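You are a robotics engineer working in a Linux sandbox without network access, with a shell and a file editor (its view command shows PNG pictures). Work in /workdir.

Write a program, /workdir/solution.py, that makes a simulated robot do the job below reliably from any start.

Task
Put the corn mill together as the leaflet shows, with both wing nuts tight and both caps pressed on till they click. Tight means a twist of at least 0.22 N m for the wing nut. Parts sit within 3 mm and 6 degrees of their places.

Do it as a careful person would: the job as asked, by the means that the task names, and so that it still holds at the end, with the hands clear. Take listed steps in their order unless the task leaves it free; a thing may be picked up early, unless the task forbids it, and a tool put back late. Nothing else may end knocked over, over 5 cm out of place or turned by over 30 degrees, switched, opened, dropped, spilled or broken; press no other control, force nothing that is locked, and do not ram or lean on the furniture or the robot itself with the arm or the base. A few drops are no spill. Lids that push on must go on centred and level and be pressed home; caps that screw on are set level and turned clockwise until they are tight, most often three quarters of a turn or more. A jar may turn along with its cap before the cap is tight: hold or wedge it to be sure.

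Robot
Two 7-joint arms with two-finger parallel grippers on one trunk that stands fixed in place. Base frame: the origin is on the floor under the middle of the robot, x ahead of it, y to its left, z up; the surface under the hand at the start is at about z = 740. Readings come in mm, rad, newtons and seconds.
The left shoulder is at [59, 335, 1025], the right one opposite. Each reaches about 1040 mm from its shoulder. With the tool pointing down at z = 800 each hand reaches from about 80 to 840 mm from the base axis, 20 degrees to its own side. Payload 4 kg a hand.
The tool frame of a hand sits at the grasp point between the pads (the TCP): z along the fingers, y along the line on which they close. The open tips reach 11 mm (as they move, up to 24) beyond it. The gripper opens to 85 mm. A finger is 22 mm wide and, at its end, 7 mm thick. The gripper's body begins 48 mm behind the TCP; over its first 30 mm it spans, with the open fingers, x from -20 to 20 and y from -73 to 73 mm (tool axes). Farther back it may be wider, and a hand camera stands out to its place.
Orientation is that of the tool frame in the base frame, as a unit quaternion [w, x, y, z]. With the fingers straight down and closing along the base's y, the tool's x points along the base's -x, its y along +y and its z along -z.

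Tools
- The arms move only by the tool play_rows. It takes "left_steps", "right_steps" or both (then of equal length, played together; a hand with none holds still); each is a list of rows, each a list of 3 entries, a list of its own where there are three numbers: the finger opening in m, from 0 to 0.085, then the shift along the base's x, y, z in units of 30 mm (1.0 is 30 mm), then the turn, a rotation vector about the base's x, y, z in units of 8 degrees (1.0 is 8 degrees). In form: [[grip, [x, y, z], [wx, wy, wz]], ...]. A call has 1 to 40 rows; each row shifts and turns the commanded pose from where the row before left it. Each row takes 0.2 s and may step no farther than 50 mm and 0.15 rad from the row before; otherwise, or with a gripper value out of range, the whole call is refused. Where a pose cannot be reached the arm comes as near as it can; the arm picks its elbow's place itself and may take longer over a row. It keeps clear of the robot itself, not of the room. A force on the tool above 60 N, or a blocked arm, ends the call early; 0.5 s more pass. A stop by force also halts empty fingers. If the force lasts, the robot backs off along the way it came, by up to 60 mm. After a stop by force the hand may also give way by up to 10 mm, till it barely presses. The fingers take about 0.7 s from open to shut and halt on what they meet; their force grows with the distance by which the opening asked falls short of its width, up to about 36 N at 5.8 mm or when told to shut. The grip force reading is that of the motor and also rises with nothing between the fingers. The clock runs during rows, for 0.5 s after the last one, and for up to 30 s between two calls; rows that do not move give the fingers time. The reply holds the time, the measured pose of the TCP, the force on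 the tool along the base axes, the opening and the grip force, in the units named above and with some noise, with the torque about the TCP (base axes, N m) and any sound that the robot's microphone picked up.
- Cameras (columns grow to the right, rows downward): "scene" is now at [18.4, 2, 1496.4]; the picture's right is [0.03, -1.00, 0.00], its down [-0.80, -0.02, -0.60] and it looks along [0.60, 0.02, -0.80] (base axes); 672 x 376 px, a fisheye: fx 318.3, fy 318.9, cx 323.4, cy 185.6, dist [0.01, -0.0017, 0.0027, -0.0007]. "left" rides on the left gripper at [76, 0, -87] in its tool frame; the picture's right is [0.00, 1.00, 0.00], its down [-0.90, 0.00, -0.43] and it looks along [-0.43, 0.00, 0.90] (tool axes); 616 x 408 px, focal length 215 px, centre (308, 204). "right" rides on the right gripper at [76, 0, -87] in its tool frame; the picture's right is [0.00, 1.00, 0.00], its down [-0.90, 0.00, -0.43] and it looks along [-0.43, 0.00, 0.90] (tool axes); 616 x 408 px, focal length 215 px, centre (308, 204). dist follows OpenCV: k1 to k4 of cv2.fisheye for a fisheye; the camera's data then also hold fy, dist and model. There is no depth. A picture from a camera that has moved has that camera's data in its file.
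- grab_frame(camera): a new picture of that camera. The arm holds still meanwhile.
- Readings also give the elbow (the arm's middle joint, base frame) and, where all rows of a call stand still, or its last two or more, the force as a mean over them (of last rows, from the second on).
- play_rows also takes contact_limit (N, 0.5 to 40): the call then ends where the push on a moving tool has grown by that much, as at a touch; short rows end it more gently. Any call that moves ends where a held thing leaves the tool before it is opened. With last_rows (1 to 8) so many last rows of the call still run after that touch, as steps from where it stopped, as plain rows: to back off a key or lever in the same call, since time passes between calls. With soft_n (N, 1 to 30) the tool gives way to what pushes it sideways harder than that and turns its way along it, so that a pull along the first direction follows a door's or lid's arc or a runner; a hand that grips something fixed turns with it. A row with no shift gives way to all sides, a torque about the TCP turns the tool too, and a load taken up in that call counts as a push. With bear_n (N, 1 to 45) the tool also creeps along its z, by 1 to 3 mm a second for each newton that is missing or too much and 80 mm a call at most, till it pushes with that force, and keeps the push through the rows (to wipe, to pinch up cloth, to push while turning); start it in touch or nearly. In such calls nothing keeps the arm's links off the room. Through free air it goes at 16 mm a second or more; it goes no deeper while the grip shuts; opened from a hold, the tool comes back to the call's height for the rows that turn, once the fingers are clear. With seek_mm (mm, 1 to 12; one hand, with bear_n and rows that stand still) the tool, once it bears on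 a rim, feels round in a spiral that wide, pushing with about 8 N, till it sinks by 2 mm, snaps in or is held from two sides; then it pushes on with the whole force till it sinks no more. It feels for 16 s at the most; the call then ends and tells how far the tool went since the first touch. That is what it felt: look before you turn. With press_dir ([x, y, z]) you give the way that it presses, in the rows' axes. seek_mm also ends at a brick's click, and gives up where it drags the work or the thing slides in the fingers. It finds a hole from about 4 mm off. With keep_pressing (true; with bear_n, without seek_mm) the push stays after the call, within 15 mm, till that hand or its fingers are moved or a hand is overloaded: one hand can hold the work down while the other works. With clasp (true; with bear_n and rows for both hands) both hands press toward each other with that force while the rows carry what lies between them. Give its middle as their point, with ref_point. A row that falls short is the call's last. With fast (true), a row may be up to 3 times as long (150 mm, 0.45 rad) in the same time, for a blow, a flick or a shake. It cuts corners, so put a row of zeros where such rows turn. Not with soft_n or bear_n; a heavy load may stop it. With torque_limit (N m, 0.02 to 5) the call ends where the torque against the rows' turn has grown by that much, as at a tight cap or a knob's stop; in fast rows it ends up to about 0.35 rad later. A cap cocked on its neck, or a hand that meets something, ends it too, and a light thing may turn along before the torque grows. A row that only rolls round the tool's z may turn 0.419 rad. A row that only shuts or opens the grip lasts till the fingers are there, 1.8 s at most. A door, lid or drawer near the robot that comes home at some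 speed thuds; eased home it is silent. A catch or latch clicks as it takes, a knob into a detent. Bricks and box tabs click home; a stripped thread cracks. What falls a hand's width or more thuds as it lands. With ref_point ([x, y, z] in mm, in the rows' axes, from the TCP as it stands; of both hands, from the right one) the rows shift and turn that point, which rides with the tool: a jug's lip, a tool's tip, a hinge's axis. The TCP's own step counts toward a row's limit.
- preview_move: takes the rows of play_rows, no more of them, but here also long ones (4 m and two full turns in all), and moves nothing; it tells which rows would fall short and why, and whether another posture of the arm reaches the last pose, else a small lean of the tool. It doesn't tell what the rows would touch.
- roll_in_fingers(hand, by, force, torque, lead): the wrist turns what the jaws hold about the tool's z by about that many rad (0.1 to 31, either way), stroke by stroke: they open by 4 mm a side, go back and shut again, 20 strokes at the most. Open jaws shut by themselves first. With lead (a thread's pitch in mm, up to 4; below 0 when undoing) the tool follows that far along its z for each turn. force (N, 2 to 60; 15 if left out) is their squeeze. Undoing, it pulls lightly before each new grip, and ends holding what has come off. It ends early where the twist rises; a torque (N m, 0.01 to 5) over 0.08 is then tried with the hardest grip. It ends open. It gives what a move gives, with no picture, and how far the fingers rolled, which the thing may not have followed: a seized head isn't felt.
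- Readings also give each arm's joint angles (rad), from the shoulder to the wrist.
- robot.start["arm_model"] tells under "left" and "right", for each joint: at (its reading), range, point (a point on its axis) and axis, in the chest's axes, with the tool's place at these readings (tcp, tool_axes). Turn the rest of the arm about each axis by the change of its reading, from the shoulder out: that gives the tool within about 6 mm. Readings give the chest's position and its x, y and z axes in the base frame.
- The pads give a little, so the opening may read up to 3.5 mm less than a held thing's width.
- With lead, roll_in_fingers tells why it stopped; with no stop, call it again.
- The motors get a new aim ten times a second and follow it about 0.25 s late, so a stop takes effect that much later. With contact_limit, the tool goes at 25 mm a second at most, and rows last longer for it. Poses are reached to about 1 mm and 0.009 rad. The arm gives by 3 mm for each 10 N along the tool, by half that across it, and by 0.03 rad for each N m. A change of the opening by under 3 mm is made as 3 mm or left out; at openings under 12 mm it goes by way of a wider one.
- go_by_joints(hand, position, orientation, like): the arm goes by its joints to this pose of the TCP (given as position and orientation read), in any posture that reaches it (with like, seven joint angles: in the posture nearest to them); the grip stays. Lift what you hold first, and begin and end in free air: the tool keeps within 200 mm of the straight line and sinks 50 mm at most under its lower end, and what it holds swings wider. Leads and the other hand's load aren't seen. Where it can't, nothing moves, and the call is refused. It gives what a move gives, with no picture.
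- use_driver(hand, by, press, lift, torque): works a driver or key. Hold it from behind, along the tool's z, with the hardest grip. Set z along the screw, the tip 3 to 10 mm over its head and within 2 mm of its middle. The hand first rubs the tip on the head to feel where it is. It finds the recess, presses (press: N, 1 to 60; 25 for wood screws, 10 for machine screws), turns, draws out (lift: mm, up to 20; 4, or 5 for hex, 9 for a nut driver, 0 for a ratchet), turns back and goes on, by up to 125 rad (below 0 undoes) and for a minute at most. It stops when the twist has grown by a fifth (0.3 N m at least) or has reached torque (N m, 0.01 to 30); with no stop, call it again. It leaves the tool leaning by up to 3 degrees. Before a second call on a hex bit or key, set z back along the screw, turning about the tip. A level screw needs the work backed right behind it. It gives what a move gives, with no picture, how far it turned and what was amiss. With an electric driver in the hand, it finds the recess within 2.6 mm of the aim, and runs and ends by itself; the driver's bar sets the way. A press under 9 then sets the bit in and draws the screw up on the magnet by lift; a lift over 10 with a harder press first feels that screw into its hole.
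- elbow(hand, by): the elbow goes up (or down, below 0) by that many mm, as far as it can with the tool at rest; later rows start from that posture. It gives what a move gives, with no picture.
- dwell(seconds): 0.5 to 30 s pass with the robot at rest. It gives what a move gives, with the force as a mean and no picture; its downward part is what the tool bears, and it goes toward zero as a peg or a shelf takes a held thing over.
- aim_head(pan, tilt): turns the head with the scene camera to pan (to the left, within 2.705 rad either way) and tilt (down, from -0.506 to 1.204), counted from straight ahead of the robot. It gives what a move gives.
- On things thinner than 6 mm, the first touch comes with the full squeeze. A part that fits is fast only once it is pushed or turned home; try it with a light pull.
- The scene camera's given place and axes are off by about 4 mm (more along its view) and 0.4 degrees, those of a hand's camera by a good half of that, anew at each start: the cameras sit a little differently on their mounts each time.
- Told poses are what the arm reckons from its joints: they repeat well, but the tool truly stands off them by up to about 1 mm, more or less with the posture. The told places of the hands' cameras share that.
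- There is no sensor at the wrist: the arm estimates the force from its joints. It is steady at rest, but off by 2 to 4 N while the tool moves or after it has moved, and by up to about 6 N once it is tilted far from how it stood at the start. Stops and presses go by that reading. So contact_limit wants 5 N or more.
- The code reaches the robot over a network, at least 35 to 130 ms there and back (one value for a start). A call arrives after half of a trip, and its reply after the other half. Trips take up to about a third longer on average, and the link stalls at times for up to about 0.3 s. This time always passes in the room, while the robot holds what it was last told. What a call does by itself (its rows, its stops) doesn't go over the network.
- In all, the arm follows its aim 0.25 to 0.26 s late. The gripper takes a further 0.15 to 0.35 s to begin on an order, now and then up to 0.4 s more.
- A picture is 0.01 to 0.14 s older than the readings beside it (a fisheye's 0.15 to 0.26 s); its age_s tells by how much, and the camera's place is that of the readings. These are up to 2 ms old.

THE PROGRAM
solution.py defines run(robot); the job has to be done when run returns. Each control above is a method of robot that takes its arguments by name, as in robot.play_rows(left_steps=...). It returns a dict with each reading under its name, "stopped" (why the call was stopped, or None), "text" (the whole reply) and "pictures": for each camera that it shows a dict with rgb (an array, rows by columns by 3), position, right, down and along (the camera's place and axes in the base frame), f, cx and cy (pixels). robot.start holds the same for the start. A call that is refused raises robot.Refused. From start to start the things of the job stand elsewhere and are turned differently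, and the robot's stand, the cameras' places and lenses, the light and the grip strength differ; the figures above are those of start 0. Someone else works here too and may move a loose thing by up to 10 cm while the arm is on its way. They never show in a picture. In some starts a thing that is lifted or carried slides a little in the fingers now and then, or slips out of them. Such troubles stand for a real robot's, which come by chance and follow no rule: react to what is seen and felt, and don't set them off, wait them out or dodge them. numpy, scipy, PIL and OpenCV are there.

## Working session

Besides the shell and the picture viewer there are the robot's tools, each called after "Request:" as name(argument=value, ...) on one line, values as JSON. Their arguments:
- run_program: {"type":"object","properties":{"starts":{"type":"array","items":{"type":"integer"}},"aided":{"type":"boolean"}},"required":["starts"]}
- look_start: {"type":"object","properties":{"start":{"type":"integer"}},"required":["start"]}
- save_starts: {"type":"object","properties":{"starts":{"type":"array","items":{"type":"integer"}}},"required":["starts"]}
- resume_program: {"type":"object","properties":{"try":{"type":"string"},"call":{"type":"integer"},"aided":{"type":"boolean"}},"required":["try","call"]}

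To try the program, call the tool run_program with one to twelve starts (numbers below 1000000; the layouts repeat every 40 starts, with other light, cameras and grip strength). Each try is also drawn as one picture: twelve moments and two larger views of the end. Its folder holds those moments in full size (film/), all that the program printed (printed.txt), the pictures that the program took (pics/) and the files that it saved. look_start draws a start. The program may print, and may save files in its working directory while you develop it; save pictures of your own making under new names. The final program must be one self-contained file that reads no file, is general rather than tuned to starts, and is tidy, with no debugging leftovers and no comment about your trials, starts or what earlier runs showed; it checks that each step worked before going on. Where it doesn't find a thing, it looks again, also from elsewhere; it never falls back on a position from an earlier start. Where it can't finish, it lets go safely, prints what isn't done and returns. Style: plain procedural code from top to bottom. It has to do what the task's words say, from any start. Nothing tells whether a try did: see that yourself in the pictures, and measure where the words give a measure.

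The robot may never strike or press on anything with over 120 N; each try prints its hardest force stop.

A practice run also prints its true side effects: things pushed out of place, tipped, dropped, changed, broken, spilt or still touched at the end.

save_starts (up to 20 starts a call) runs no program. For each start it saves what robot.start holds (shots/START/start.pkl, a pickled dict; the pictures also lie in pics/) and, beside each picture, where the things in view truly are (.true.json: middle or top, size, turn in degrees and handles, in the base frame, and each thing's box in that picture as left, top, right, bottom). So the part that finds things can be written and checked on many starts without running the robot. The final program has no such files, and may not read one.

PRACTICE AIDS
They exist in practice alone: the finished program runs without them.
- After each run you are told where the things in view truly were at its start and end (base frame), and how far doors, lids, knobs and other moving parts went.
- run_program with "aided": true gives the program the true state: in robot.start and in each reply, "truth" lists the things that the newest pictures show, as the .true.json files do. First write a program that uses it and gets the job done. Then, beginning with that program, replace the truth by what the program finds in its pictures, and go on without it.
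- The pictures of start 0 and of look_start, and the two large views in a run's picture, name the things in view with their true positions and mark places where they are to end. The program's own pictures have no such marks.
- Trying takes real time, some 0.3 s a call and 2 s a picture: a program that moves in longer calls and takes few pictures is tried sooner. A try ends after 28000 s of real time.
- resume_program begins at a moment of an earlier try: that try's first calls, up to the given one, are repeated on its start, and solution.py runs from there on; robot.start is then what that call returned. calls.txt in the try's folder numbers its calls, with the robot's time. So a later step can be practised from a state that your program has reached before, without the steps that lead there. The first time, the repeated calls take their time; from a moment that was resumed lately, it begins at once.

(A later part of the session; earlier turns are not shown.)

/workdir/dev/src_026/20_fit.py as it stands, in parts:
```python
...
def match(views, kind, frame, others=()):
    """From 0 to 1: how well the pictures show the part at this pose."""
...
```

Request:
run_program(starts=[12,13,14,15,17,18,2,3,7,8,10,16], aided=true)

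```text
start 12: the program ran to its end; ended at 829 s after 395 calls; force stops 0; side effects: none; picture: runs/027_start12/film.png
truly, at the start (base frame, mm): corn mill base middle [499.0, -9.0, 832.0], turned -92.0 degrees; masa pan middle [543.0, 362.0, 768.0], turned -31.0 degrees; furrowed bed stone middle [529.0, 182.0, 769.0], turned -9.0 degrees; bronze bush middle [392.0, 79.0, 760.0], turned -92.0 degrees; bronze bush middle [390.0, 29.0, 760.0], turned -92.0 degrees; steel spindle middle [544.0, -181.0, 822.0], turned -92.0 degrees; runner stone middle [366.0, 412.0, 769.0], turned -106.0 degrees; feed worm middle [385.0, -42.0, 765.0], turned -72.0 degrees; corn hopper middle [385.0, 184.0, 780.0], turned -92.0 degrees; spacer tube middle [542.0, -241.0, 811.0], turned -92.0 degrees; spacer tube middle [540.0, -296.0, 811.0], turned -92.0 degrees; bridge bar middle [329.0, -24.0, 762.0], turned -92.0 degrees; washer middle [323.0, -204.0, 758.0], turned -92.0 degrees; washer middle [321.0, -254.0, 758.0], turned -92.0 degrees; crank arm middle [455.0, -276.0, 788.0], turned -104.0 degrees; wooden crank grip middle [405.0, -389.0, 772.0], turned -105.0 degrees
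truly, at the end (base frame, mm): corn mill base middle [499.0, -9.0, 832.0], turned -92.0 degrees; masa pan middle [558.0, 257.0, 787.0], turned -28.0 degrees; furrowed bed stone middle [529.0, 182.0, 769.0], turned -9.0 degrees; bronze bush middle [392.0, 79.0, 760.0], turned -92.0 degrees; steel spindle middle [544.0, -181.0, 822.0], turned -92.0 degrees; runner stone middle [366.0, 412.0, 769.0], turned -106.0 degrees; feed worm middle [453.0, 7.0, 777.0], turned -102.0 degrees; corn hopper middle [385.0, 184.0, 780.0], turned -92.0 degrees; spacer tube middle [542.0, -241.0, 811.0], turned -92.0 degrees; spacer tube middle [470.0, 312.0, 759.0], turned 180.0 degrees; bridge bar middle [499.0, -9.0, 789.0], turned -92.0 degrees; washer middle [323.0, -204.0, 758.0], turned -92.0 degrees; washer middle [522.0, -57.0, 767.0], turned -176.0 degrees; crank arm middle [455.0, -276.0, 788.0], turned -104.0 degrees; wooden crank grip middle [499.0, -8.0, 826.0], turned -62.0 degrees; wing nut middle [380.0, -265.0, 760.0], turned 156.0 degrees
END False

start 13: the program ran to its end; ended at 1112 s after 472 calls; force stops 0; side effects: none; picture: runs/027_start13/film.png
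truly, at the start (base frame, mm): corn mill base middle [606.0, 47.0, 832.0], turned 93.0 degrees; masa pan middle [682.0, 447.0, 768.0], turned 52.0 degrees; furrowed bed stone middle [619.0, 259.0, 769.0], turned -92.0 degrees; bronze bush middle [504.0, 154.0, 760.0], turned -60.0 degrees; bronze bush middle [500.0, 216.0, 760.0], turned -52.0 degrees; steel spindle middle [619.0, -109.0, 822.0], turned -92.0 degrees; runner stone middle [501.0, 437.0, 769.0], turned -175.0 degrees; feed worm middle [463.0, 69.0, 765.0], turned 70.0 degrees; corn hopper middle [417.0, 297.0, 780.0], turned -176.0 degrees; spacer tube middle [618.0, -169.0, 811.0], turned -92.0 degrees; spacer tube middle [616.0, -224.0, 811.0], turned -92.0 degrees; bridge bar middle [405.0, 49.0, 762.0], turned -92.0 degrees; washer middle [399.0, -131.0, 758.0], turned -92.0 degrees; washer middle [397.0, -181.0, 758.0], turned -92.0 degrees; crank arm middle [537.0, -189.0, 788.0], turned -92.0 degrees; wooden crank grip middle [517.0, -314.0, 772.0], turned 144.0 degrees
truly, at the end (base frame, mm): corn mill base middle [606.0, 47.0, 832.0], turned 93.0 degrees; masa pan middle [605.0, 48.0, 784.0], turned 63.0 degrees; furrowed bed stone middle [619.0, 259.0, 769.0], turned -92.0 degrees; bronze bush middle [504.0, 154.0, 760.0], turned -60.0 degrees; bronze bush middle [500.0, 216.0, 760.0], turned -52.0 degrees; steel spindle middle [682.0, -57.0, 752.0], turned -97.0 degrees; runner stone middle [604.0, 50.0, 792.0], turned -175.0 degrees; feed worm middle [591.0, 51.0, 826.0], turned 33.0 degrees; corn hopper middle [514.0, 271.0, 780.0], turned -176.0 degrees; spacer tube middle [562.0, 88.0, 807.0], turned 122.0 degrees; spacer tube middle [611.0, -51.0, 827.0], turned -91.0 degrees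; bridge bar middle [404.0, 49.0, 762.0], turned -92.0 degrees; washer middle [397.0, -133.0, 758.0], turned -94.0 degrees; washer middle [397.0, -181.0, 758.0], turned -92.0 degrees; crank arm middle [537.0, -189.0, 788.0], turned -92.0 degrees; wooden crank grip middle [468.0, -112.0, 762.0], turned 173.0 degrees
END False

start 14: the program ran to its end; ended at 1141 s after 569 calls; force stops 0; side effects: none; picture: runs/027_start14/film.png
truly, at the start (base frame, mm): corn mill base middle [667.0, 54.0, 832.0], turned -96.0 degrees; masa pan middle [713.0, 461.0, 768.0], turned -112.0 degrees; furrowed bed stone middle [726.0, 246.0, 769.0], turned -96.0 degrees; bronze bush middle [567.0, 151.0, 760.0], turned -96.0 degrees; bronze bush middle [562.0, 101.0, 760.0], turned -96.0 degrees; steel spindle middle [699.0, -120.0, 822.0], turned -96.0 degrees; runner stone middle [533.0, 432.0, 769.0], turned 22.0 degrees; feed worm middle [556.0, 46.0, 765.0], turned -96.0 degrees; corn hopper middle [533.0, 263.0, 780.0], turned -4.0 degrees; spacer tube middle [692.0, -180.0, 811.0], turned -96.0 degrees; spacer tube middle [686.0, -234.0, 811.0], turned -96.0 degrees; bridge bar middle [496.0, 53.0, 762.0], turned -96.0 degrees; washer middle [477.0, -126.0, 758.0], turned -96.0 degrees; washer middle [471.0, -176.0, 758.0], turned -96.0 degrees; crank arm middle [610.0, -194.0, 788.0], turned -96.0 degrees; wooden crank grip middle [576.0, -309.0, 772.0], turned 100.0 degrees
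truly, at the end (base frame, mm): corn mill base middle [667.0, 54.0, 832.0], turned -96.0 degrees; masa pan middle [666.0, 54.0, 784.0], turned -111.0 degrees; furrowed bed stone middle [667.0, 54.0, 793.0], turned -93.0 degrees; bronze bush middle [549.0, -95.0, 760.0], turned -98.0 degrees; steel spindle middle [665.0, 54.0, 870.0], turned 180.0 degrees; runner stone middle [666.0, 54.0, 817.0], turned 90.0 degrees; feed worm middle [666.0, 54.0, 853.0], turned -80.0 degrees; corn hopper middle [665.0, 55.0, 852.0], turned -41.0 degrees; spacer tube middle [576.0, 266.0, 759.0], turned -179.0 degrees; spacer tube middle [686.0, -234.0, 811.0], turned -96.0 degrees; bridge bar middle [495.0, 52.0, 762.0], turned -96.0 degrees; washer middle [678.0, 152.0, 767.0], turned -108.0 degrees; washer middle [520.0, -150.0, 751.0], turned -105.0 degrees; crank arm middle [610.0, -195.0, 788.0], turned -98.0 degrees; wooden crank grip middle [576.0, -309.0, 772.0], turned 100.0 degrees; wing nut middle [440.0, -254.0, 760.0], turned 21.0 degrees
END False

start 15: the program ran to its end; ended at 1511 s after 643 calls; force stops 0; side effects: none; picture: runs/027_start15/film.png
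truly, at the start (base frame, mm): corn mill base middle [518.0, 102.0, 832.0], turned -85.0 degrees; masa pan middle [544.0, 478.0, 768.0], turned -127.0 degrees; furrowed bed stone middle [538.0, 301.0, 769.0], turned -85.0 degrees; bronze bush middle [401.0, 176.0, 760.0], turned -85.0 degrees; bronze bush middle [405.0, 127.0, 760.0], turned -85.0 degrees; steel spindle middle [583.0, -63.0, 822.0], turned -85.0 degrees; runner stone middle [316.0, 493.0, 769.0], turned -22.0 degrees; feed worm middle [410.0, 72.0, 765.0], turned -85.0 degrees; corn hopper middle [382.0, 280.0, 780.0], turned -85.0 degrees; spacer tube middle [588.0, -123.0, 811.0], turned -85.0 degrees; spacer tube middle [593.0, -178.0, 811.0], turned -85.0 degrees; bridge bar middle [350.0, 67.0, 762.0], turned -85.0 degrees; washer middle [366.0, -113.0, 758.0], turned -85.0 degrees; washer middle [371.0, -163.0, 758.0], turned -85.0 degrees; crank arm middle [510.0, -153.0, 788.0], turned -85.0 degrees; wooden crank grip middle [577.0, -223.0, 772.0], turned 143.0 degrees
truly, at the end (base frame, mm): corn mill base middle [518.0, 101.0, 832.0], turned -85.0 degrees; masa pan middle [517.0, 103.0, 784.0], turned 164.0 degrees; furrowed bed stone middle [518.0, 102.0, 793.0], turned -85.0 degrees; bronze bush middle [512.0, 100.0, 842.0], turned -92.0 degrees; steel spindle middle [647.0, 25.0, 746.0], turned 86.0 degrees; runner stone middle [516.0, 98.0, 817.0], turned 6.0 degrees; feed worm middle [411.0, 71.0, 765.0], turned -85.0 degrees; spacer tube middle [526.0, 3.0, 827.0], turned -85.0 degrees; spacer tube middle [509.0, 200.0, 827.0], turned -115.0 degrees; bridge bar middle [350.0, 68.0, 762.0], turned -86.0 degrees; washer middle [371.0, -163.0, 758.0], turned -85.0 degrees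; wooden crank grip middle [436.0, -87.0, 772.0], turned 48.0 degrees; wing nut middle [385.0, 250.0, 760.0], turned 61.0 degrees; wing nut middle [483.0, -302.0, 760.0], turned 167.0 degrees; black spindle cap middle [304.0, 69.0, 758.0], turned -10.0 degrees; blue grip cap middle [359.0, -309.0, 758.0], turned 147.0 degrees
END False

start 17: the program ran to its end; ended at 904 s after 414 calls; force stops 0; side effects: none; picture: runs/027_start17/film.png
truly, at the start (base frame, mm): corn mill base middle [509.0, 40.0, 832.0], turned -95.0 degrees; masa pan middle [598.0, 428.0, 768.0], turned 54.0 degrees; furrowed bed stone middle [563.0, 233.0, 769.0], turned -95.0 degrees; bronze bush middle [428.0, 153.0, 760.0], turned 11.0 degrees; bronze bush middle [402.0, 85.0, 760.0], turned -95.0 degrees; steel spindle middle [544.0, -133.0, 822.0], turned -95.0 degrees; runner stone middle [393.0, 439.0, 769.0], turned -75.0 degrees; feed worm middle [397.0, 30.0, 765.0], turned -95.0 degrees; corn hopper middle [331.0, 258.0, 780.0], turned 151.0 degrees; spacer tube middle [539.0, -193.0, 811.0], turned -95.0 degrees; spacer tube middle [534.0, -248.0, 811.0], turned -95.0 degrees; bridge bar middle [338.0, 35.0, 762.0], turned -95.0 degrees; washer middle [322.0, -144.0, 758.0], turned -95.0 degrees; washer middle [318.0, -194.0, 758.0], turned -95.0 degrees; crank arm middle [457.0, -209.0, 788.0], turned -95.0 degrees; wooden crank grip middle [548.0, -339.0, 772.0], turned -48.0 degrees
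truly, at the end (base frame, mm): corn mill base middle [509.0, 40.0, 832.0], turned -95.0 degrees; masa pan middle [510.0, 40.0, 784.0], turned 53.0 degrees; furrowed bed stone middle [507.0, 41.0, 802.0], turned -138.0 degrees; bronze bush middle [503.0, 47.0, 828.0], turned 18.0 degrees; bronze bush middle [530.0, 100.0, 793.0], turned 43.0 degrees; steel spindle middle [544.0, -133.0, 822.0], turned -95.0 degrees; runner stone middle [393.0, 439.0, 769.0], turned -75.0 degrees; feed worm middle [426.0, 65.0, 761.0], turned 12.0 degrees; corn hopper middle [513.0, 47.0, 837.0], turned 150.0 degrees; spacer tube middle [539.0, -193.0, 811.0], turned -95.0 degrees; spacer tube middle [512.0, 73.0, 856.0], turned -133.0 degrees; bridge bar middle [323.0, 39.0, 762.0], turned -109.0 degrees; washer middle [322.0, -144.0, 758.0], turned -95.0 degrees; washer middle [318.0, -194.0, 758.0], turned -95.0 degrees; crank arm middle [457.0, -209.0, 788.0], turned -95.0 degrees; wooden crank grip middle [548.0, -339.0, 772.0], turned -48.0 degrees
END False

start 18: the program ran to its end; ended at 862 s after 396 calls; force stops 0; side effects: mill hopper on the floor; picture: runs/027_start18/film.png
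truly, at the start (base frame, mm): corn mill base middle [579.0, 61.0, 832.0], turned -87.0 degrees; masa pan middle [620.0, 465.0, 768.0], turned 64.0 degrees; furrowed bed stone middle [607.0, 259.0, 769.0], turned -87.0 degrees; bronze bush middle [465.0, 140.0, 760.0], turned -87.0 degrees; bronze bush middle [529.0, 233.0, 760.0], turned -9.0 degrees; steel spindle middle [637.0, -107.0, 822.0], turned -87.0 degrees; runner stone middle [407.0, 418.0, 769.0], turned 100.0 degrees; feed worm middle [489.0, 43.0, 765.0], turned -87.0 degrees; corn hopper middle [385.0, 250.0, 780.0], turned 85.0 degrees; spacer tube middle [640.0, -167.0, 811.0], turned -87.0 degrees; spacer tube middle [642.0, -222.0, 811.0], turned -87.0 degrees; bridge bar middle [410.0, 33.0, 762.0], turned -87.0 degrees; washer middle [418.0, -147.0, 758.0], turned -87.0 degrees; washer middle [421.0, -197.0, 758.0], turned -87.0 degrees; crank arm middle [567.0, -177.0, 788.0], turned -113.0 degrees; wooden crank grip middle [687.0, -293.0, 772.0], turned -114.0 degrees
truly, at the end (base frame, mm): corn mill base middle [579.0, 61.0, 832.0], turned -87.0 degrees; masa pan middle [579.0, 61.0, 784.0], turned 68.0 degrees; furrowed bed stone middle [579.0, 61.0, 793.0], turned -86.0 degrees; bronze bush middle [551.0, 75.0, 808.0], turned 178.0 degrees; bronze bush middle [579.0, 61.0, 810.0], turned -26.0 degrees; steel spindle middle [579.0, 61.0, 870.0], turned -87.0 degrees; runner stone middle [407.0, 418.0, 769.0], turned 100.0 degrees; feed worm middle [579.0, 61.0, 852.0], turned -72.0 degrees; spacer tube middle [640.0, -167.0, 811.0], turned -87.0 degrees; spacer tube middle [643.0, -221.0, 811.0], turned -87.0 degrees; bridge bar middle [410.0, 33.0, 762.0], turned -87.0 degrees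; washer middle [421.0, -197.0, 758.0], turned -87.0 degrees; crank arm middle [567.0, -177.0, 788.0], turned -113.0 degrees; wooden crank grip middle [452.0, 213.0, 772.0], turned -97.0 degrees; wing nut middle [472.0, -258.0, 760.0], turned 176.0 degrees; wing nut middle [554.0, -142.0, 760.0], turned -66.0 degrees
END False

start 2: the program ran to its end; ended at 937 s after 458 calls; force stops 0; side effects: none; picture: runs/027_start2/film.png
truly, at the start (base frame, mm): corn mill base middle [519.0, 127.0, 832.0], turned -85.0 degrees; masa pan middle [533.0, 506.0, 768.0], turned -87.0 degrees; furrowed bed stone middle [513.0, 329.0, 769.0], turned 123.0 degrees; bronze bush middle [402.0, 202.0, 760.0], turned -85.0 degrees; bronze bush middle [406.0, 152.0, 760.0], turned -85.0 degrees; steel spindle middle [583.0, -39.0, 822.0], turned -85.0 degrees; runner stone middle [321.0, 499.0, 769.0], turned -145.0 degrees; feed worm middle [403.0, 75.0, 765.0], turned 31.0 degrees; corn hopper middle [343.0, 321.0, 780.0], turned -120.0 degrees; spacer tube middle [588.0, -98.0, 811.0], turned -85.0 degrees; spacer tube middle [593.0, -153.0, 811.0], turned -85.0 degrees; bridge bar middle [351.0, 92.0, 762.0], turned -85.0 degrees; washer middle [366.0, -87.0, 758.0], turned -85.0 degrees; washer middle [370.0, -137.0, 758.0], turned -85.0 degrees; crank arm middle [510.0, -128.0, 788.0], turned -85.0 degrees; wooden crank grip middle [626.0, -236.0, 772.0], turned 94.0 degrees
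truly, at the end (base frame, mm): corn mill base middle [519.0, 127.0, 832.0], turned -85.0 degrees; masa pan middle [520.0, 126.0, 784.0], turned -144.0 degrees; furrowed bed stone middle [521.0, 125.0, 802.0], turned 65.0 degrees; bronze bush middle [402.0, 202.0, 760.0], turned -85.0 degrees; bronze bush middle [579.0, 127.0, 798.0], turned 59.0 degrees; steel spindle middle [583.0, -39.0, 822.0], turned -85.0 degrees; runner stone middle [321.0, 499.0, 769.0], turned -145.0 degrees; feed worm middle [437.0, -101.0, 765.0], turned -8.0 degrees; corn hopper middle [405.0, 349.0, 780.0], turned -126.0 degrees; spacer tube middle [588.0, -98.0, 811.0], turned -85.0 degrees; spacer tube middle [593.0, -153.0, 811.0], turned -74.0 degrees; bridge bar middle [352.0, 94.0, 762.0], turned -86.0 degrees; washer middle [366.0, -87.0, 758.0], turned -85.0 degrees; washer middle [370.0, -137.0, 758.0], turned -85.0 degrees; crank arm middle [454.0, -87.0, 762.0], turned -81.0 degrees; wooden crank grip middle [626.0, -236.0, 772.0], turned 94.0 degrees
END False

start 3: the program ran to its end; ended at 1074 s after 475 calls; force stops 0; side effects: none; picture: runs/027_start3/film.png
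truly, at the start (base frame, mm): corn mill base middle [642.0, 62.0, 832.0], turned -89.0 degrees; masa pan middle [718.0, 418.0, 768.0], turned 76.0 degrees; furrowed bed stone middle [677.0, 260.0, 769.0], turned -89.0 degrees; bronze bush middle [541.0, 155.0, 760.0], turned -40.0 degrees; bronze bush middle [532.0, 95.0, 760.0], turned -89.0 degrees; steel spindle middle [695.0, -107.0, 822.0], turned -89.0 degrees; runner stone middle [459.0, 429.0, 769.0], turned 77.0 degrees; feed worm middle [533.0, 40.0, 765.0], turned -89.0 degrees; corn hopper middle [481.0, 284.0, 780.0], turned -94.0 degrees; spacer tube middle [696.0, -167.0, 811.0], turned -89.0 degrees; spacer tube middle [697.0, -222.0, 811.0], turned -89.0 degrees; bridge bar middle [473.0, 39.0, 762.0], turned -89.0 degrees; washer middle [476.0, -141.0, 758.0], turned -89.0 degrees; washer middle [476.0, -191.0, 758.0], turned -89.0 degrees; crank arm middle [616.0, -191.0, 788.0], turned -89.0 degrees; wooden crank grip middle [563.0, -307.0, 772.0], turned 81.0 degrees
truly, at the end (base frame, mm): corn mill base middle [643.0, 62.0, 832.0], turned -89.0 degrees; masa pan middle [603.0, 85.0, 793.0], turned 88.0 degrees; furrowed bed stone middle [677.0, 260.0, 769.0], turned -89.0 degrees; steel spindle middle [657.0, -94.0, 765.0], turned -89.0 degrees; runner stone middle [459.0, 429.0, 769.0], turned 77.0 degrees; feed worm middle [532.0, 40.0, 766.0], turned -89.0 degrees; corn hopper middle [585.0, 90.0, 807.0], turned -92.0 degrees; spacer tube middle [696.0, -167.0, 811.0], turned -89.0 degrees; spacer tube middle [697.0, -222.0, 811.0], turned -89.0 degrees; bridge bar middle [643.0, 62.0, 833.0], turned -89.0 degrees; washer middle [476.0, -141.0, 758.0], turned -89.0 degrees; washer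 middle [644.0, -36.0, 832.0], turned -157.0 degrees; crank arm middle [616.0, -191.0, 788.0], turned -89.0 degrees; wooden crank grip middle [563.0, -307.0, 772.0], turned 81.0 degrees; wing nut middle [481.0, 200.0, 760.0], turned 120.0 degrees; wing nut middle [466.0, -319.0, 760.0], turned 56.0 degrees
END False

start 7: the program ran to its end; ended at 930 s after 442 calls; force stops 0; side effects: none; picture: runs/027_start7/film.png
truly, at the start (base frame, mm): corn mill base middle [526.0, 87.0, 832.0], turned -94.0 degrees; masa pan middle [621.0, 442.0, 768.0], turned -70.0 degrees; furrowed bed stone middle [578.0, 281.0, 769.0], turned -94.0 degrees; bronze bush middle [422.0, 180.0, 760.0], turned -94.0 degrees; bronze bush middle [440.0, 139.0, 760.0], turned 18.0 degrees; steel spindle middle [563.0, -86.0, 822.0], turned -94.0 degrees; runner stone middle [393.0, 459.0, 769.0], turned -177.0 degrees; feed worm middle [414.0, 75.0, 765.0], turned -94.0 degrees; corn hopper middle [379.0, 288.0, 780.0], turned 53.0 degrees; spacer tube middle [558.0, -146.0, 811.0], turned -94.0 degrees; spacer tube middle [554.0, -201.0, 811.0], turned -94.0 degrees; bridge bar middle [355.0, 80.0, 762.0], turned -94.0 degrees; washer middle [341.0, -100.0, 758.0], turned -94.0 degrees; washer middle [337.0, -150.0, 758.0], turned -94.0 degrees; crank arm middle [444.0, -354.0, 788.0], turned -115.0 degrees; wooden crank grip middle [404.0, -239.0, 772.0], turned -63.0 degrees
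truly, at the end (base frame, mm): corn mill base middle [526.0, 87.0, 832.0], turned -94.0 degrees; masa pan middle [525.0, 87.0, 784.0], turned -76.0 degrees; furrowed bed stone middle [526.0, 87.0, 793.0], turned -91.0 degrees; bronze bush middle [396.0, 15.0, 760.0], turned -20.0 degrees; steel spindle middle [526.0, 87.0, 870.0], turned -94.0 degrees; runner stone middle [526.0, 88.0, 817.0], turned 86.0 degrees; feed worm middle [526.0, 87.0, 852.0], turned -69.0 degrees; corn hopper middle [379.0, 288.0, 780.0], turned 53.0 degrees; spacer tube middle [558.0, -146.0, 811.0], turned -94.0 degrees; spacer tube middle [554.0, -201.0, 811.0], turned -94.0 degrees; bridge bar middle [525.0, 87.0, 872.0], turned -94.0 degrees; washer middle [341.0, -100.0, 758.0], turned -94.0 degrees; washer middle [337.0, -150.0, 758.0], turned -94.0 degrees; crank arm middle [444.0, -354.0, 788.0], turned -115.0 degrees; wooden crank grip middle [411.0, -85.0, 772.0], turned -60.0 degrees; wing nut middle [323.0, -244.0, 760.0], turned -94.0 degrees
END False

start 8: the program ran to its end; ended at 1088 s after 483 calls; force stops 0; side effects: none; picture: runs/027_start8/film.png
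truly, at the start (base frame, mm): corn mill base middle [604.0, 162.0, 832.0], turned 102.0 degrees; masa pan middle [558.0, 575.0, 768.0], turned -117.0 degrees; furrowed bed stone middle [572.0, 384.0, 769.0], turned -119.0 degrees; bronze bush middle [448.0, 238.0, 760.0], turned -87.0 degrees; bronze bush middle [451.0, 188.0, 760.0], turned -87.0 degrees; steel spindle middle [621.0, -8.0, 822.0], turned -87.0 degrees; runner stone middle [389.0, 481.0, 769.0], turned -87.0 degrees; feed worm middle [453.0, 113.0, 765.0], turned -113.0 degrees; corn hopper middle [359.0, 346.0, 780.0], turned -5.0 degrees; spacer tube middle [624.0, -68.0, 811.0], turned -87.0 degrees; spacer tube middle [627.0, -123.0, 811.0], turned -87.0 degrees; bridge bar middle [393.0, 130.0, 762.0], turned -87.0 degrees; washer middle [403.0, -49.0, 758.0], turned -87.0 degrees; washer middle [405.0, -99.0, 758.0], turned -87.0 degrees; crank arm middle [477.0, -253.0, 788.0], turned 94.0 degrees; wooden crank grip middle [561.0, -195.0, 772.0], turned 5.0 degrees
truly, at the end (base frame, mm): corn mill base middle [604.0, 162.0, 832.0], turned 102.0 degrees; masa pan middle [604.0, 161.0, 784.0], turned -112.0 degrees; furrowed bed stone middle [604.0, 162.0, 793.0], turned -75.0 degrees; steel spindle middle [605.0, 162.0, 870.0], turned -79.0 degrees; runner stone middle [604.0, 162.0, 817.0], turned 11.0 degrees; feed worm middle [605.0, 163.0, 852.0], turned -133.0 degrees; corn hopper middle [604.0, 162.0, 852.0], turned -14.0 degrees; spacer tube middle [583.0, 258.0, 827.0], turned -94.0 degrees; spacer tube middle [624.0, 67.0, 827.0], turned -56.0 degrees; bridge bar middle [604.0, 162.0, 893.0], turned -78.0 degrees; washer middle [378.0, -45.0, 751.0], turned -76.0 degrees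; washer middle [405.0, -99.0, 758.0], turned -87.0 degrees; crank arm middle [473.0, -63.0, 764.0], turned 164.0 degrees; wooden crank grip middle [561.0, -195.0, 772.0], turned 5.0 degrees; wing nut middle [580.0, -244.0, 760.0], turned -146.0 degrees; wing nut middle [573.0, -140.0, 760.0], turned -34.0 degrees
END False

start 10: the program ran to its end; ended at 924 s after 437 calls; force stops 0; side effects: none; picture: runs/027_start10/film.png
truly, at the start (base frame, mm): corn mill base middle [572.0, 56.0, 832.0], turned -97.0 degrees; masa pan middle [696.0, 452.0, 768.0], turned -57.0 degrees; furrowed bed stone middle [595.0, 262.0, 769.0], turned 71.0 degrees; bronze bush middle [472.0, 154.0, 760.0], turned -97.0 degrees; bronze bush middle [467.0, 104.0, 760.0], turned -97.0 degrees; steel spindle middle [602.0, -118.0, 822.0], turned -97.0 degrees; runner stone middle [502.0, 424.0, 769.0], turned 1.0 degrees; feed worm middle [460.0, 49.0, 765.0], turned -97.0 degrees; corn hopper middle [451.0, 254.0, 780.0], turned 89.0 degrees; spacer tube middle [595.0, -178.0, 811.0], turned -97.0 degrees; spacer tube middle [589.0, -232.0, 811.0], turned -97.0 degrees; bridge bar middle [401.0, 56.0, 762.0], turned -97.0 degrees; washer middle [380.0, -123.0, 758.0], turned -97.0 degrees; washer middle [374.0, -172.0, 758.0], turned -97.0 degrees; crank arm middle [513.0, -191.0, 788.0], turned -97.0 degrees; wooden crank grip middle [437.0, -286.0, 772.0], turned -143.0 degrees
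truly, at the end (base frame, mm): corn mill base middle [572.0, 56.0, 832.0], turned -97.0 degrees; masa pan middle [573.0, 56.0, 784.0], turned -53.0 degrees; furrowed bed stone middle [572.0, 56.0, 793.0], turned 86.0 degrees; bronze bush middle [467.0, 104.0, 760.0], turned -97.0 degrees; steel spindle middle [572.0, 56.0, 870.0], turned -95.0 degrees; runner stone middle [502.0, 424.0, 769.0], turned 0.0 degrees; feed worm middle [460.0, 49.0, 765.0], turned -97.0 degrees; corn hopper middle [437.0, 261.0, 780.0], turned 75.0 degrees; spacer tube middle [554.0, -138.0, 759.0], turned 26.0 degrees; spacer tube middle [577.0, -69.0, 786.0], turned -118.0 degrees; bridge bar middle [403.0, 57.0, 762.0], turned -97.0 degrees; washer middle [519.0, -58.0, 751.0], turned -65.0 degrees; washer middle [374.0, -172.0, 758.0], turned -97.0 degrees; crank arm middle [513.0, -191.0, 788.0], turned -96.0 degrees; wooden crank grip middle [437.0, -286.0, 772.0], turned -143.0 degrees; wing nut middle [645.0, -303.0, 749.0], turned 104.0 degrees
END False

start 16: the program ran to its end; ended at 1254 s after 587 calls; force stops 0; side effects: none; picture: runs/027_start16/film.png
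truly, at the start (base frame, mm): corn mill base middle [580.0, 97.0, 832.0], turned -88.0 degrees; masa pan middle [597.0, 484.0, 768.0], turned 80.0 degrees; furrowed bed stone middle [631.0, 315.0, 769.0], turned -174.0 degrees; bronze bush middle [468.0, 178.0, 760.0], turned -88.0 degrees; bronze bush middle [469.0, 128.0, 760.0], turned -88.0 degrees; steel spindle middle [635.0, -72.0, 822.0], turned -88.0 degrees; runner stone middle [422.0, 495.0, 769.0], turned 149.0 degrees; feed worm middle [471.0, 73.0, 765.0], turned -88.0 degrees; corn hopper middle [454.0, 283.0, 780.0], turned -88.0 degrees; spacer tube middle [637.0, -132.0, 811.0], turned -88.0 degrees; spacer tube middle [639.0, -187.0, 811.0], turned -88.0 degrees; bridge bar middle [411.0, 72.0, 762.0], turned -88.0 degrees; washer middle [416.0, -108.0, 758.0], turned -88.0 degrees; washer middle [418.0, -158.0, 758.0], turned -88.0 degrees; crank arm middle [558.0, -157.0, 788.0], turned -88.0 degrees; wooden crank grip middle [588.0, -265.0, 772.0], turned -169.0 degrees
truly, at the end (base frame, mm): corn mill base middle [580.0, 97.0, 832.0], turned -88.0 degrees; masa pan middle [581.0, 97.0, 784.0], turned 76.0 degrees; furrowed bed stone middle [580.0, 97.0, 793.0], turned -178.0 degrees; bronze bush middle [640.0, 89.0, 780.0], turned -137.0 degrees; bronze bush middle [600.0, 158.0, 801.0], turned 38.0 degrees; steel spindle middle [537.0, -52.0, 756.0], turned 121.0 degrees; runner stone middle [574.0, 98.0, 817.0], turned -172.0 degrees; feed worm middle [471.0, 73.0, 765.0], turned -88.0 degrees; corn hopper middle [455.0, 283.0, 780.0], turned -88.0 degrees; spacer tube middle [583.0, -2.0, 827.0], turned -93.0 degrees; spacer tube middle [639.0, -186.0, 811.0], turned -88.0 degrees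; bridge bar middle [410.0, 73.0, 762.0], turned -95.0 degrees; washer middle [630.0, 239.0, 751.0], turned -123.0 degrees; washer middle [418.0, -158.0, 758.0], turned -88.0 degrees; crank arm middle [464.0, -73.0, 765.0], turned -116.0 degrees; wooden crank grip middle [579.0, 98.0, 858.0], turned 173.0 degrees
END False
```

```bash
cd /workdir/dev; cat > drops.py <<'EOF'
import glob,re,sys
rows=[]
for d in sorted(glob.glob('/workdir/runs/%s*'%sys.argv[1])):
    cur=None;mode='R';step=0
    for l in open(d+'/log.txt'):
        l=l.strip()
        if l.startswith('== step'):
            s=int(l.split()[2].rstrip('h'))
            if s!=step: cur=None
            step=s;mode='V' if 'virtual' in l else 'R'
        elif l.startswith('DROP'):
            m=re.match(r'DROP (.*?) ([\d.]+) \[(.*)\] view (\d+)',l)
            cur=[m[1],d.split('start')[1],mode+str(step),'from',','.join('%.0f'%float(x) for x in m[3].split()),'v'+m[4]];rows.append(cur)
        elif l.startswith('RESULT'):
            l=l[8+len(cur[0]):];cur.append(re.sub(r'\s+',' ',re.sub(r'\.0|\.(?=[ \]])| z \[.*','',l)))
        elif l.startswith(('TROUBLE','VIRTUAL','Traceback','missed')) and 'slipped' not in l:
            if cur is None: cur=['~',d.split('start')[1],mode+str(step)];rows.append(cur)
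            cur.append('|'+(l[:6] if l[0]=='m' else re.sub(r'VIRTUAL OK [a-z ]*','ok',l.replace('TROUBLE ',''))[:44]))
for r in sorted(rows): print(*r)
EOF
python3 drops.py 027 | cut -c1-190
```

```text
Traceback (most recent call last):
  File "/workdir/dev/drops.py", line 15, in <module>
    l=l[8+len(cur[0]):];cur.append(re.sub(r'\s+',' ',re.sub(r'\.0|\.(?=[ \]])| z \[.*','',l)))
              ~~~^^^
TypeError: 'NoneType' object is not subscriptable
```

```bash
cd /workdir/dev; sed -i "s/        elif l.startswith('RESULT'):/        elif l.startswith('RESULT') and cur:/" drops.py; python3 drops.py 027 | cut -c1-190
```

```text
bed stone 10 R1 from -207,-1,157 v25 first [-207 -5 19] tilt 0
bed stone 17 R1 from -0,0,58 v26 MISSED [-1 0 52] tilt 3
bed stone 2 R1 from -0,-0,57 v33 MISSED [ 0 1 52] tilt 3
black cap 10 V16 from 355,-135,193 v144 unseen
black cap 13 V16 from 108,-139,40 v126 unseen
black cap 14 V16 from 12,-38,217 v176 MISSED [ -7 -22 97] tilt 142
black cap 16 V16 from 225,130,39 v172 first [265 115 -2] tilt 0 |the black cap sits badly in the fingers
black cap 2 V16 from -0,-0,220 v147 unseen
black cap 7 V16 from 125,-90,151 v128 unseen
black cap 8 V16 from 142,-154,145 v147 unseen
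blue cap 13 V18 from 294,-192,122 v153 unseen
blue cap 18 V18 from 0,0,262 v123 unseen
blue cap 3 V18 from 304,130,144 v156 unseen
blue cap 7 V18 from -0,-0,262 v145 unseen
blue cap 8 V18 from 0,1,262 v153 unseen
bridge 10 V9 from 21,-168,32 v98 first [ 20 -168 12] tilt 0 |ok([-0.3 -0.71 0.1 ] 0)
bridge 12 V9 from 0,-1,217 v59 MISSED [-0 -2 39] tilt 2
bridge 14 V9 from 21,-169,52 v94 first [ 21 -169 12] tilt 0 |ok([-0.23 -0.65 -0.11] 0)
bridge 15 V9 from 17,-153,108 v104 first [ 19 -170 12] tilt 0 |ok([0.48 0.18 0.3 ] 0)
bridge 16 V9 from 18,-152,108 v97 first [ 20 -169 12] tilt 0 |ok([-0.37 -1.12 0.4 ] 0)
bridge 17 V9 from 2,-18,204 v99 first [ 18 -185 12] tilt 0 |ok([0.53 0.35 0.4 ] 0)
bridge 2 V9 from 20,-170,53 v79 first [ 19 -170 12] tilt 0 |ok([ 0.24 -0.7 -0.45] 0)
bridge 3 V9 from -0,1,217 v103 MISSED [ 0 1 83] tilt 10
bridge 7 V9 from -0,-0,217 v102 MISSED [ 1 1 122] tilt 1
bridge 8 V9 from -0,-0,216 v101 MISSED [ -0 -0 143] tilt 0
bush 12 V10 from -0,-0,222 v71 MISSED [-0 -2 44] tilt 0
bush 14 V10 from -34,-108,154 v105 first [ -34 -109 10] tilt 0 |ok([-0.39 -0.25 0.2 ] 0)
bush 15 R2 from 1,0,92 v31 MISSED [-1 1 60] tilt 0
bush 15 V10 from 0,-1,222 v115 MISSED [ 4 6 96] tilt 0
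bush 16 R2 from 0,-1,92 v38 MISSED [ 8 34 58] tilt 180
bush 16 V10 from -0,0,222 v108 MISSED [ 1 1 96] tilt 0
bush 17 V10 from 0,1,223 v110 MISSED [-61 16 43] tilt 147
bush 17 V2 from -0,0,130 v39 MISSED [-60 20 54] tilt 134
bush 18 V10 from -0,0,222 v90 MISSED [-17 -27 58] tilt 180
bush 2 V10 from 0,0,222 v90 MISSED [ 4 60 48] tilt 18
bush 3 V2 from 0,-0,130 v35 MISSED [ 0 -0 44] tilt 0
bush 7 R0 from 119,-95,115 v19
bush 7 V10 from 51,-136,47 v116 MISSED [ 83 -122 10] tilt 180
bush 8 V10 from -109,-136,44 v113 first [-108 -138 10] tilt 0 |ok([-0.4 -0.21 0.4 ] 0)
crank 15 V15 from 0,-0,249 v150 MISSED [-204 117 14] tilt 169
crank 16 V15 from 21,-3,246 v160 MISSED [ 167 -122 15] tilt 90
crank 2 V15 from 155,-19,219 v126 MISSED [208 -82 12] tilt 90
crank 8 V15 from 180,-94,248 v135 MISSED [ 192 -176 14] tilt 90
grip 12 V17 from 0,-0,278 v118 MISSED [-1 -2 76] tilt 0
grip 13 V17 from 72,-23,245 v132 first [120 -68 12] tilt 90 |ok([-0.65 -0.52 -0.3 ] 0)
grip 15 V17 from 0,-0,278 v162 second [ -22 -125 12] tilt 90 |ok([-0.85 0.38 -0.1 ] 0)
grip 16 V17 from -0,-1,278 v182 MISSED [ -0 -1 108] tilt 0
grip 18 V17 from 297,76,165 v108 first [342 165 2] tilt 90 |ok([-1.15 -0.92 0.1 ] 180)
grip 7 V17 from 318,-87,122 v134 first [334 -95 22] tilt 0 |ok([-0.04 1.11 0.1 ] 0)
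hopper 10 V6 from -179,-142,70 v57 first [-188 -158 30] tilt 0 |ok([-0.61 1.03 -0.15] 1)
hopper 13 V6 from -224,-97,168 v74 first [-229 -83 30] tilt 0 |ok([-0.22 1.11 0.15] 0)
hopper 14 R6 from 1,-1,220 v61 MISSED [ 1 -2 102] tilt 0
hopper 15 V6 from 0,-1,150 v68 MISSED [ 11 -16 110] tilt 18
hopper 17 V6 from -0,-0,150 v63 MISSED [-7 7 87] tilt 0
hopper 18 V6 from 0,-0,150 v67 MISSED [-520 -284 286] tilt 15
hopper 2 V6 from -168,-127,181 v57 first [-180 -168 30] tilt 0 |ok([-0.74 0.57 -0.38] 2)
hopper 3 V6 from 0,-0,172 v91 MISSED [-28 -61 60] tilt 78
pan 12 R0 from -163,11,213 v19 MISSED [-268 49 37] tilt 16
pan 13 R0 from -0,0,55 v20 MISSED [ 0 -0 34] tilt 0
pan 16 R0 from -388,29,57 v19 first [-392 30 18] tilt 0
pan 2 R0 from -358,43,213 v19 first [-384 54 18] tilt 0
pan 3 R0 from -0,0,69 v19 MISSED [ 0 -6 40] tilt 6
runner stone 13 V4 from 0,-0,207 v45 MISSED [-1 -1 42] tilt 2
runner stone 15 V4 from 0,-0,207 v56 MISSED [ 1 -2 67] tilt 0
runner stone 16 V4 from 0,-0,207 v62 MISSED [-1 -5 67] tilt 0
runner stone 7 R4 from -359,-162,60 v69 first [-360 -161 19] tilt 0
spindle 13 V3 from 138,7,247 v33 MISSED [108 70 2] tilt 97
spindle 15 V3 from 85,25,237 v44 MISSED [ 87 122 -4] tilt 91
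spindle 16 V3 from 129,44,170 v51 first [155 -42 6] tilt 91 |ok([-1.09 28.55 17.89] 31)
spindle 18 R3 from 0,0,148 v42 MISSED [ -0 -1 120] tilt 0
spindle 3 V3 from 63,12,182 v47 MISSED [156 12 15] tilt 100
spindle 7 R3 from 171,51,112 v54 first [171 51 72] tilt 0
tube 10 V7 from 60,18,286 v68 MISSED [126 25 35] tilt 63
tube 10 V8 from 118,7,245 v80 MISSED [124 20 36] tilt 62
tube 12 V8 from 285,48,201 v44 first [348 81 9] tilt 90 |ok([-0.31 1.38 -0.29] 180)
tube 13 V7 from -76,-0,256 v85 MISSED [-43 -42 57] tilt 81
tube 13 V8 from 98,0,246 v97 MISSED [98 -0 77] tilt 0
tube 14 V8 from 110,2,251 v74 first [197 7 9] tilt 90 |ok([-1.09 -2. 0.99] 180)
tube 15 V7 from -98,0,246 v80 MISSED [-99 0 77] tilt 0
tube 15 V8 from 99,0,246 v92 MISSED [-99 0 77] tilt 0
tube 16 V7 from 285,49,93 v74 first [285 49 61] tilt 0 |ok([0.09 0.02 0.3 ] 0)
tube 16 V8 from 98,-1,246 v85 MISSED [100 -1 77] tilt 0
tube 17 V7 from -75,2,245 v75 MISSED [-30 -4 105] tilt 47
tube 17 V8 from 230,49,209 v87 MISSED [-30 -4 105] tilt 47
tube 18 V8 from 285,50,101 v79 first [285 50 61] tilt 0 |ok([-0.29 -0.46 -0.2 ] 0)
tube 2 V7 from 285,50,198 v68 first [284 49 61] tilt 0 |ok([-0.65 -0.65 0.2 ] 0)
tube 8 R7 from 198,-35,272 v74 first [218 -39 61] tilt 0
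tube 8 R8 from 98,-0,232 v88 MISSED [97 -1 77] tilt 0
washer 10 V12 from 98,0,186 v109 first [120 -38 1] tilt 180 |no hand can bring the washer to its place
washer 12 V11 from 199,-171,196 v83 first [ 199 -171 8] tilt 0 |ok([-0.25 0.89 0.2 ] 0)
washer 12 V12 from 98,0,186 v94 MISSED [47 23 17] tilt 180
washer 13 V11 from 151,-203,196 v109 first [ 169 -218 8] tilt 0 |ok([-0.04 -0.18 -0.3 ] 0)
washer 14 V11 from -98,0,186 v116 MISSED [-97 1 17] tilt 0
washer 14 V12 from 188,-100,197 v128 second [ 217 -135 1] tilt 0 |missed |missed |missed |missed |missed |missed
washer 15 V11 from -98,-0,186 v127 MISSED [-98 0 139] tilt 0
washer 16 V11 from -98,-0,186 v120 first [-139 51 1] tilt 0 |missed |missed |missed |missed |missed
washer 3 V11 from 201,-170,48 v115 first [ 200 -170 8] tilt 0 |ok([ 0.25 0.15 -0.4 ] 1)
washer 3 V12 from 98,-0,186 v126 MISSED [98 -0 82] tilt 10
washer 8 V12 from 164,-242,141 v124 first [ 162 -243 8] tilt 0 |ok([-0.55 0.14 -0.1 ] 0)
wing nut 10 V13 from 222,-0,235 v115 unseen
wing nut 10 V14 from 256,3,158 v132 MISSED [348 116 -1] tilt 90
wing nut 12 V13 from 233,-103,160 v106 unseen
wing nut 12 V14 from 98,0,195 v112 unseen
wing nut 13 V13 from 153,-90,184 v120 unseen
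wing nut 14 V14 from 98,1,195 v164 MISSED [113 2 26] tilt 0
wing nut 15 V13 from 324,-111,148 v139 first [ 344 -116 10] tilt 0 |ok([-0.54 -0.18 0.6 ] 0)
wing nut 16 V13 from 97,-20,205 v149 first [ 164 -100 10] tilt 0 |ok([-0.3 -0.28 0.2 ] 0)
wing nut 17 V13 from 385,-6,50 v122 first [384 -5 10] tilt 0 |ok([0.65 1.66 0.2 ] 0)
wing nut 17 V14 from 98,-0,195 v133 MISSED [ 98 -0 167] tilt 0
wing nut 18 V13 from 134,-27,193 v102 unseen
wing nut 2 V13 from -98,0,195 v102 MISSED [-98 -1 167] tilt 0
wing nut 2 V14 from 98,-0,194 v114 MISSED [ 98 -0 167] tilt 0
wing nut 3 V14 from 369,112,149 v138 first [394 81 7] tilt 125 |ok([ 0.19 -0.4 0. ] 0)
worm 12 V5 from -0,-0,227 v32 MISSED [-15 -48 27] tilt 90
worm 13 V5 from -0,-1,227 v57 MISSED [ -4 -14 76] tilt 5
worm 17 V5 from 8,-45,163 v51 MISSED [-17 -85 11] tilt 90
worm 18 V5 from 0,-0,227 v55 MISSED [ -0 -1 102] tilt 1
worm 2 V5 from 36,-103,79 v46 first [ 41 -108 15] tilt 0 |ok([ 0.23 0.82 -0.3 ] 0)
worm 7 R5 from -1,2,213 v87 MISSED [ -1 2 102] tilt 1
worm 8 R5 from 14,-158,55 v53 first [ 14 -159 15] tilt 0
~ 10 R4 |Traceback (most recent call last):
~ 10 V14 |missed
~ 2 V16 |missed |missed
~ 3 V2 |missed
~ 3 V5 |missed |missed |missed |missed |missed
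```

```bash
cd /workdir/dev; grep -A22 Traceback ../runs/027_start10/log.txt | grep -v '\^\^' | tail -8 | cut -c1-250; W=200 ./st 027_start14 12 60 | grep -v "askew" | head -30 | cut -c1-190; for s in 10 13 2 7 8 18 3 12; do grep -B1 "unseen" <(./lg 027_start$s) | grep seek | cut -c1-130; done
```

```text
  File "solution.py", line 1867, in bring_over
    if checked or not mill_has_moved(job, hand, views):
  File "solution.py", line 1797, in mill_has_moved
    found = search(views, 'base', frame, 120, 4, range(-40, 41, 2), blur=1.6)
  File "solution.py", line 485, in search
    if scores.max() > best[0]:
AttributeError: 'float' object has no attribute 'max'

== step 12 washer virtual call 391
   plan washer 4.779 (left 16 173.8 -10 0 36) <655.8 -41.9 898.5 yaw -21.3>
   sight washer [126] 0.81 [0.47] <471.8 -175.6 757.0> [1.28 0.12 0. ]
   sight washer [126, 127] 0.87 [0.47 0.54] <471.7 -175.6 757.0> [-0.04 -0.02 0. ]
   gripped washer 128 16 moved [ 0.28 0.26 -0. ] held [-3.58 0.11 20.59] 0.31
    #401 815.1 l  [ 546.8 -120.6 966.7] yaw 167.2 F [ 1.5 0. -2.3] Tz -0.11 gap 29.6 | heard: thud
DROP washer 3 [ 188.31 -100.27 196.61] view 128
TROUBLE the washer slipped out of the fingers
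   seek washer [ 546.26 -120.63 750. ] [129, 130, 131] (0.9583 <703.8 -119.5 757.0>)
   seek washer [ 509. -145. 750.] [132, 133, 134] (1.005 <508.6 -144.7 750.0>)
RESULT washer second [ 217. -135. 1.] tilt 0 z [750.0, 752.0] view 134
   plan washer 5.994 (right 16 158.8 0 0 36) <655.8 -41.9 898.5 yaw -6.3>
   sight washer [135] 0.83 [0.48] <508.6 -143.9 750.0> [-0.07 0.78 0. ]
   sight washer [135, 136] 0.82 [0.44 0.52] <508.3 -144.4 750.0> [-0.28 -0.47 0. ]
   missed washer 0 [0.61 0.17 2.54] 137
   plan washer 6.214 (right 16 113.8 0 0 36) <655.8 -41.9 898.5 yaw 8.7>
   sight washer [138] 0.9 [0.52] <509.6 -142.5 750.0> [1.33 1.82 0. ]
   sight washer [138, 139] 1.02 [0.5 0.68] <509.2 -142.5 750.0> [-0.44 0.03 0. ]
   missed washer 0 [0.92 0.42 2.44] 140
   seek washer [ 509.18 -142.52 750. ] [141, 142, 143] (1.031 <514.8 -141.3 750.0>)
   plan washer 5.727 (right 16 143.8 0 0 36) <655.8 -41.9 898.5 yaw 8.7>
   sight washer [144] 0.8 [0.47] <514.5 -140.6 750.0> [-0.32 0.71 0. ]
   sight washer [144, 145] 1.02 [0.47 0.71] <514.3 -140.4 750.0> [-0.19 0.14 0. ]
   missed washer 0 [0.72 0.23 2.34] 146
   plan washer 5.939 (right 16 188.8 0 0 36) <655.8 -41.9 898.5 yaw -6.3>
   sight washer [147] 0.93 [0.54] <515.5 -139.1 750.0> [1.22 1.34 0. ]
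   sight washer [147, 148] 1 [0.5 0.65] <515.4 -139.6 750.0> [-0.09 -0.55 0. ]
   missed washer 0 [0.29 0.44 2.64] 149
   seek washer [ 515.41 -139.64 750. ] [150, 151, 152] (0.9527 <517.3 -145.7 750.0>)
   plan washer 5.708 (right 16 188.8 0 0 36) <655.8 -41.9 898.5 yaw -6.3>
   seek wing nut [ 544.8 -163.99 750. ] [116, 117, 118] (1.015 <544.2 -197.2 750.0 yaw 15.3>)
   seek black cap [ 395.26 -279.41 750. ] [145, 146, 147] (1.094 <368.3 -328.5 750.0>)
   seek wing nut [ 525.29 -112.02 750. ] [121, 122, 123] (0.9253 <502.6 -183.4 750.0 yaw 124.3>)
   seek black cap [472.49 -67.7 750. ] [127, 128, 129] (1.195 <472.5 -67.7 750.0>)
   seek blue cap [ 429.13 -256.72 750. ] [154, 155, 156] (1.194 <414.1 -278.0 750.0>)
   seek black cap [518.78 126.58 750. ] [148, 149, 150]
   seek black cap [424.56 -29.54 750. ] [129, 130, 131] (1.141 <425.6 -29.7 750.0>)
   seek blue cap [524.33 87.8 750. ] [146, 147, 148]
   seek black cap [483.8 -9.3 750. ] [148, 149, 150] (1.17 <482.4 -11.4 750.0>)
   seek blue cap [605.2 161.47 750. ] [154, 155]
   seek wing nut [559.4 -77.08 750. ] [103, 104, 105] (0.9298 <554.2 -142.3 750.0 yaw 115.2>)
   seek blue cap [578.7 60.46 750. ] [124, 125, 126]
   seek blue cap [ 776.79 -239.62 750. ] [157, 158] (0.6872 <798.0 -220.6 740.0>)
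   seek wing nut [ 390.89 -239.11 750. ] [107, 108, 109] (1.234 <379.8 -265.0 750.0 yaw 155.2>)
   seek wing nut [ 497.57 -107.46 750. ] [113, 114, 115] (0.8493 <380.1 -264.5 750.0 yaw 156.8>)
```

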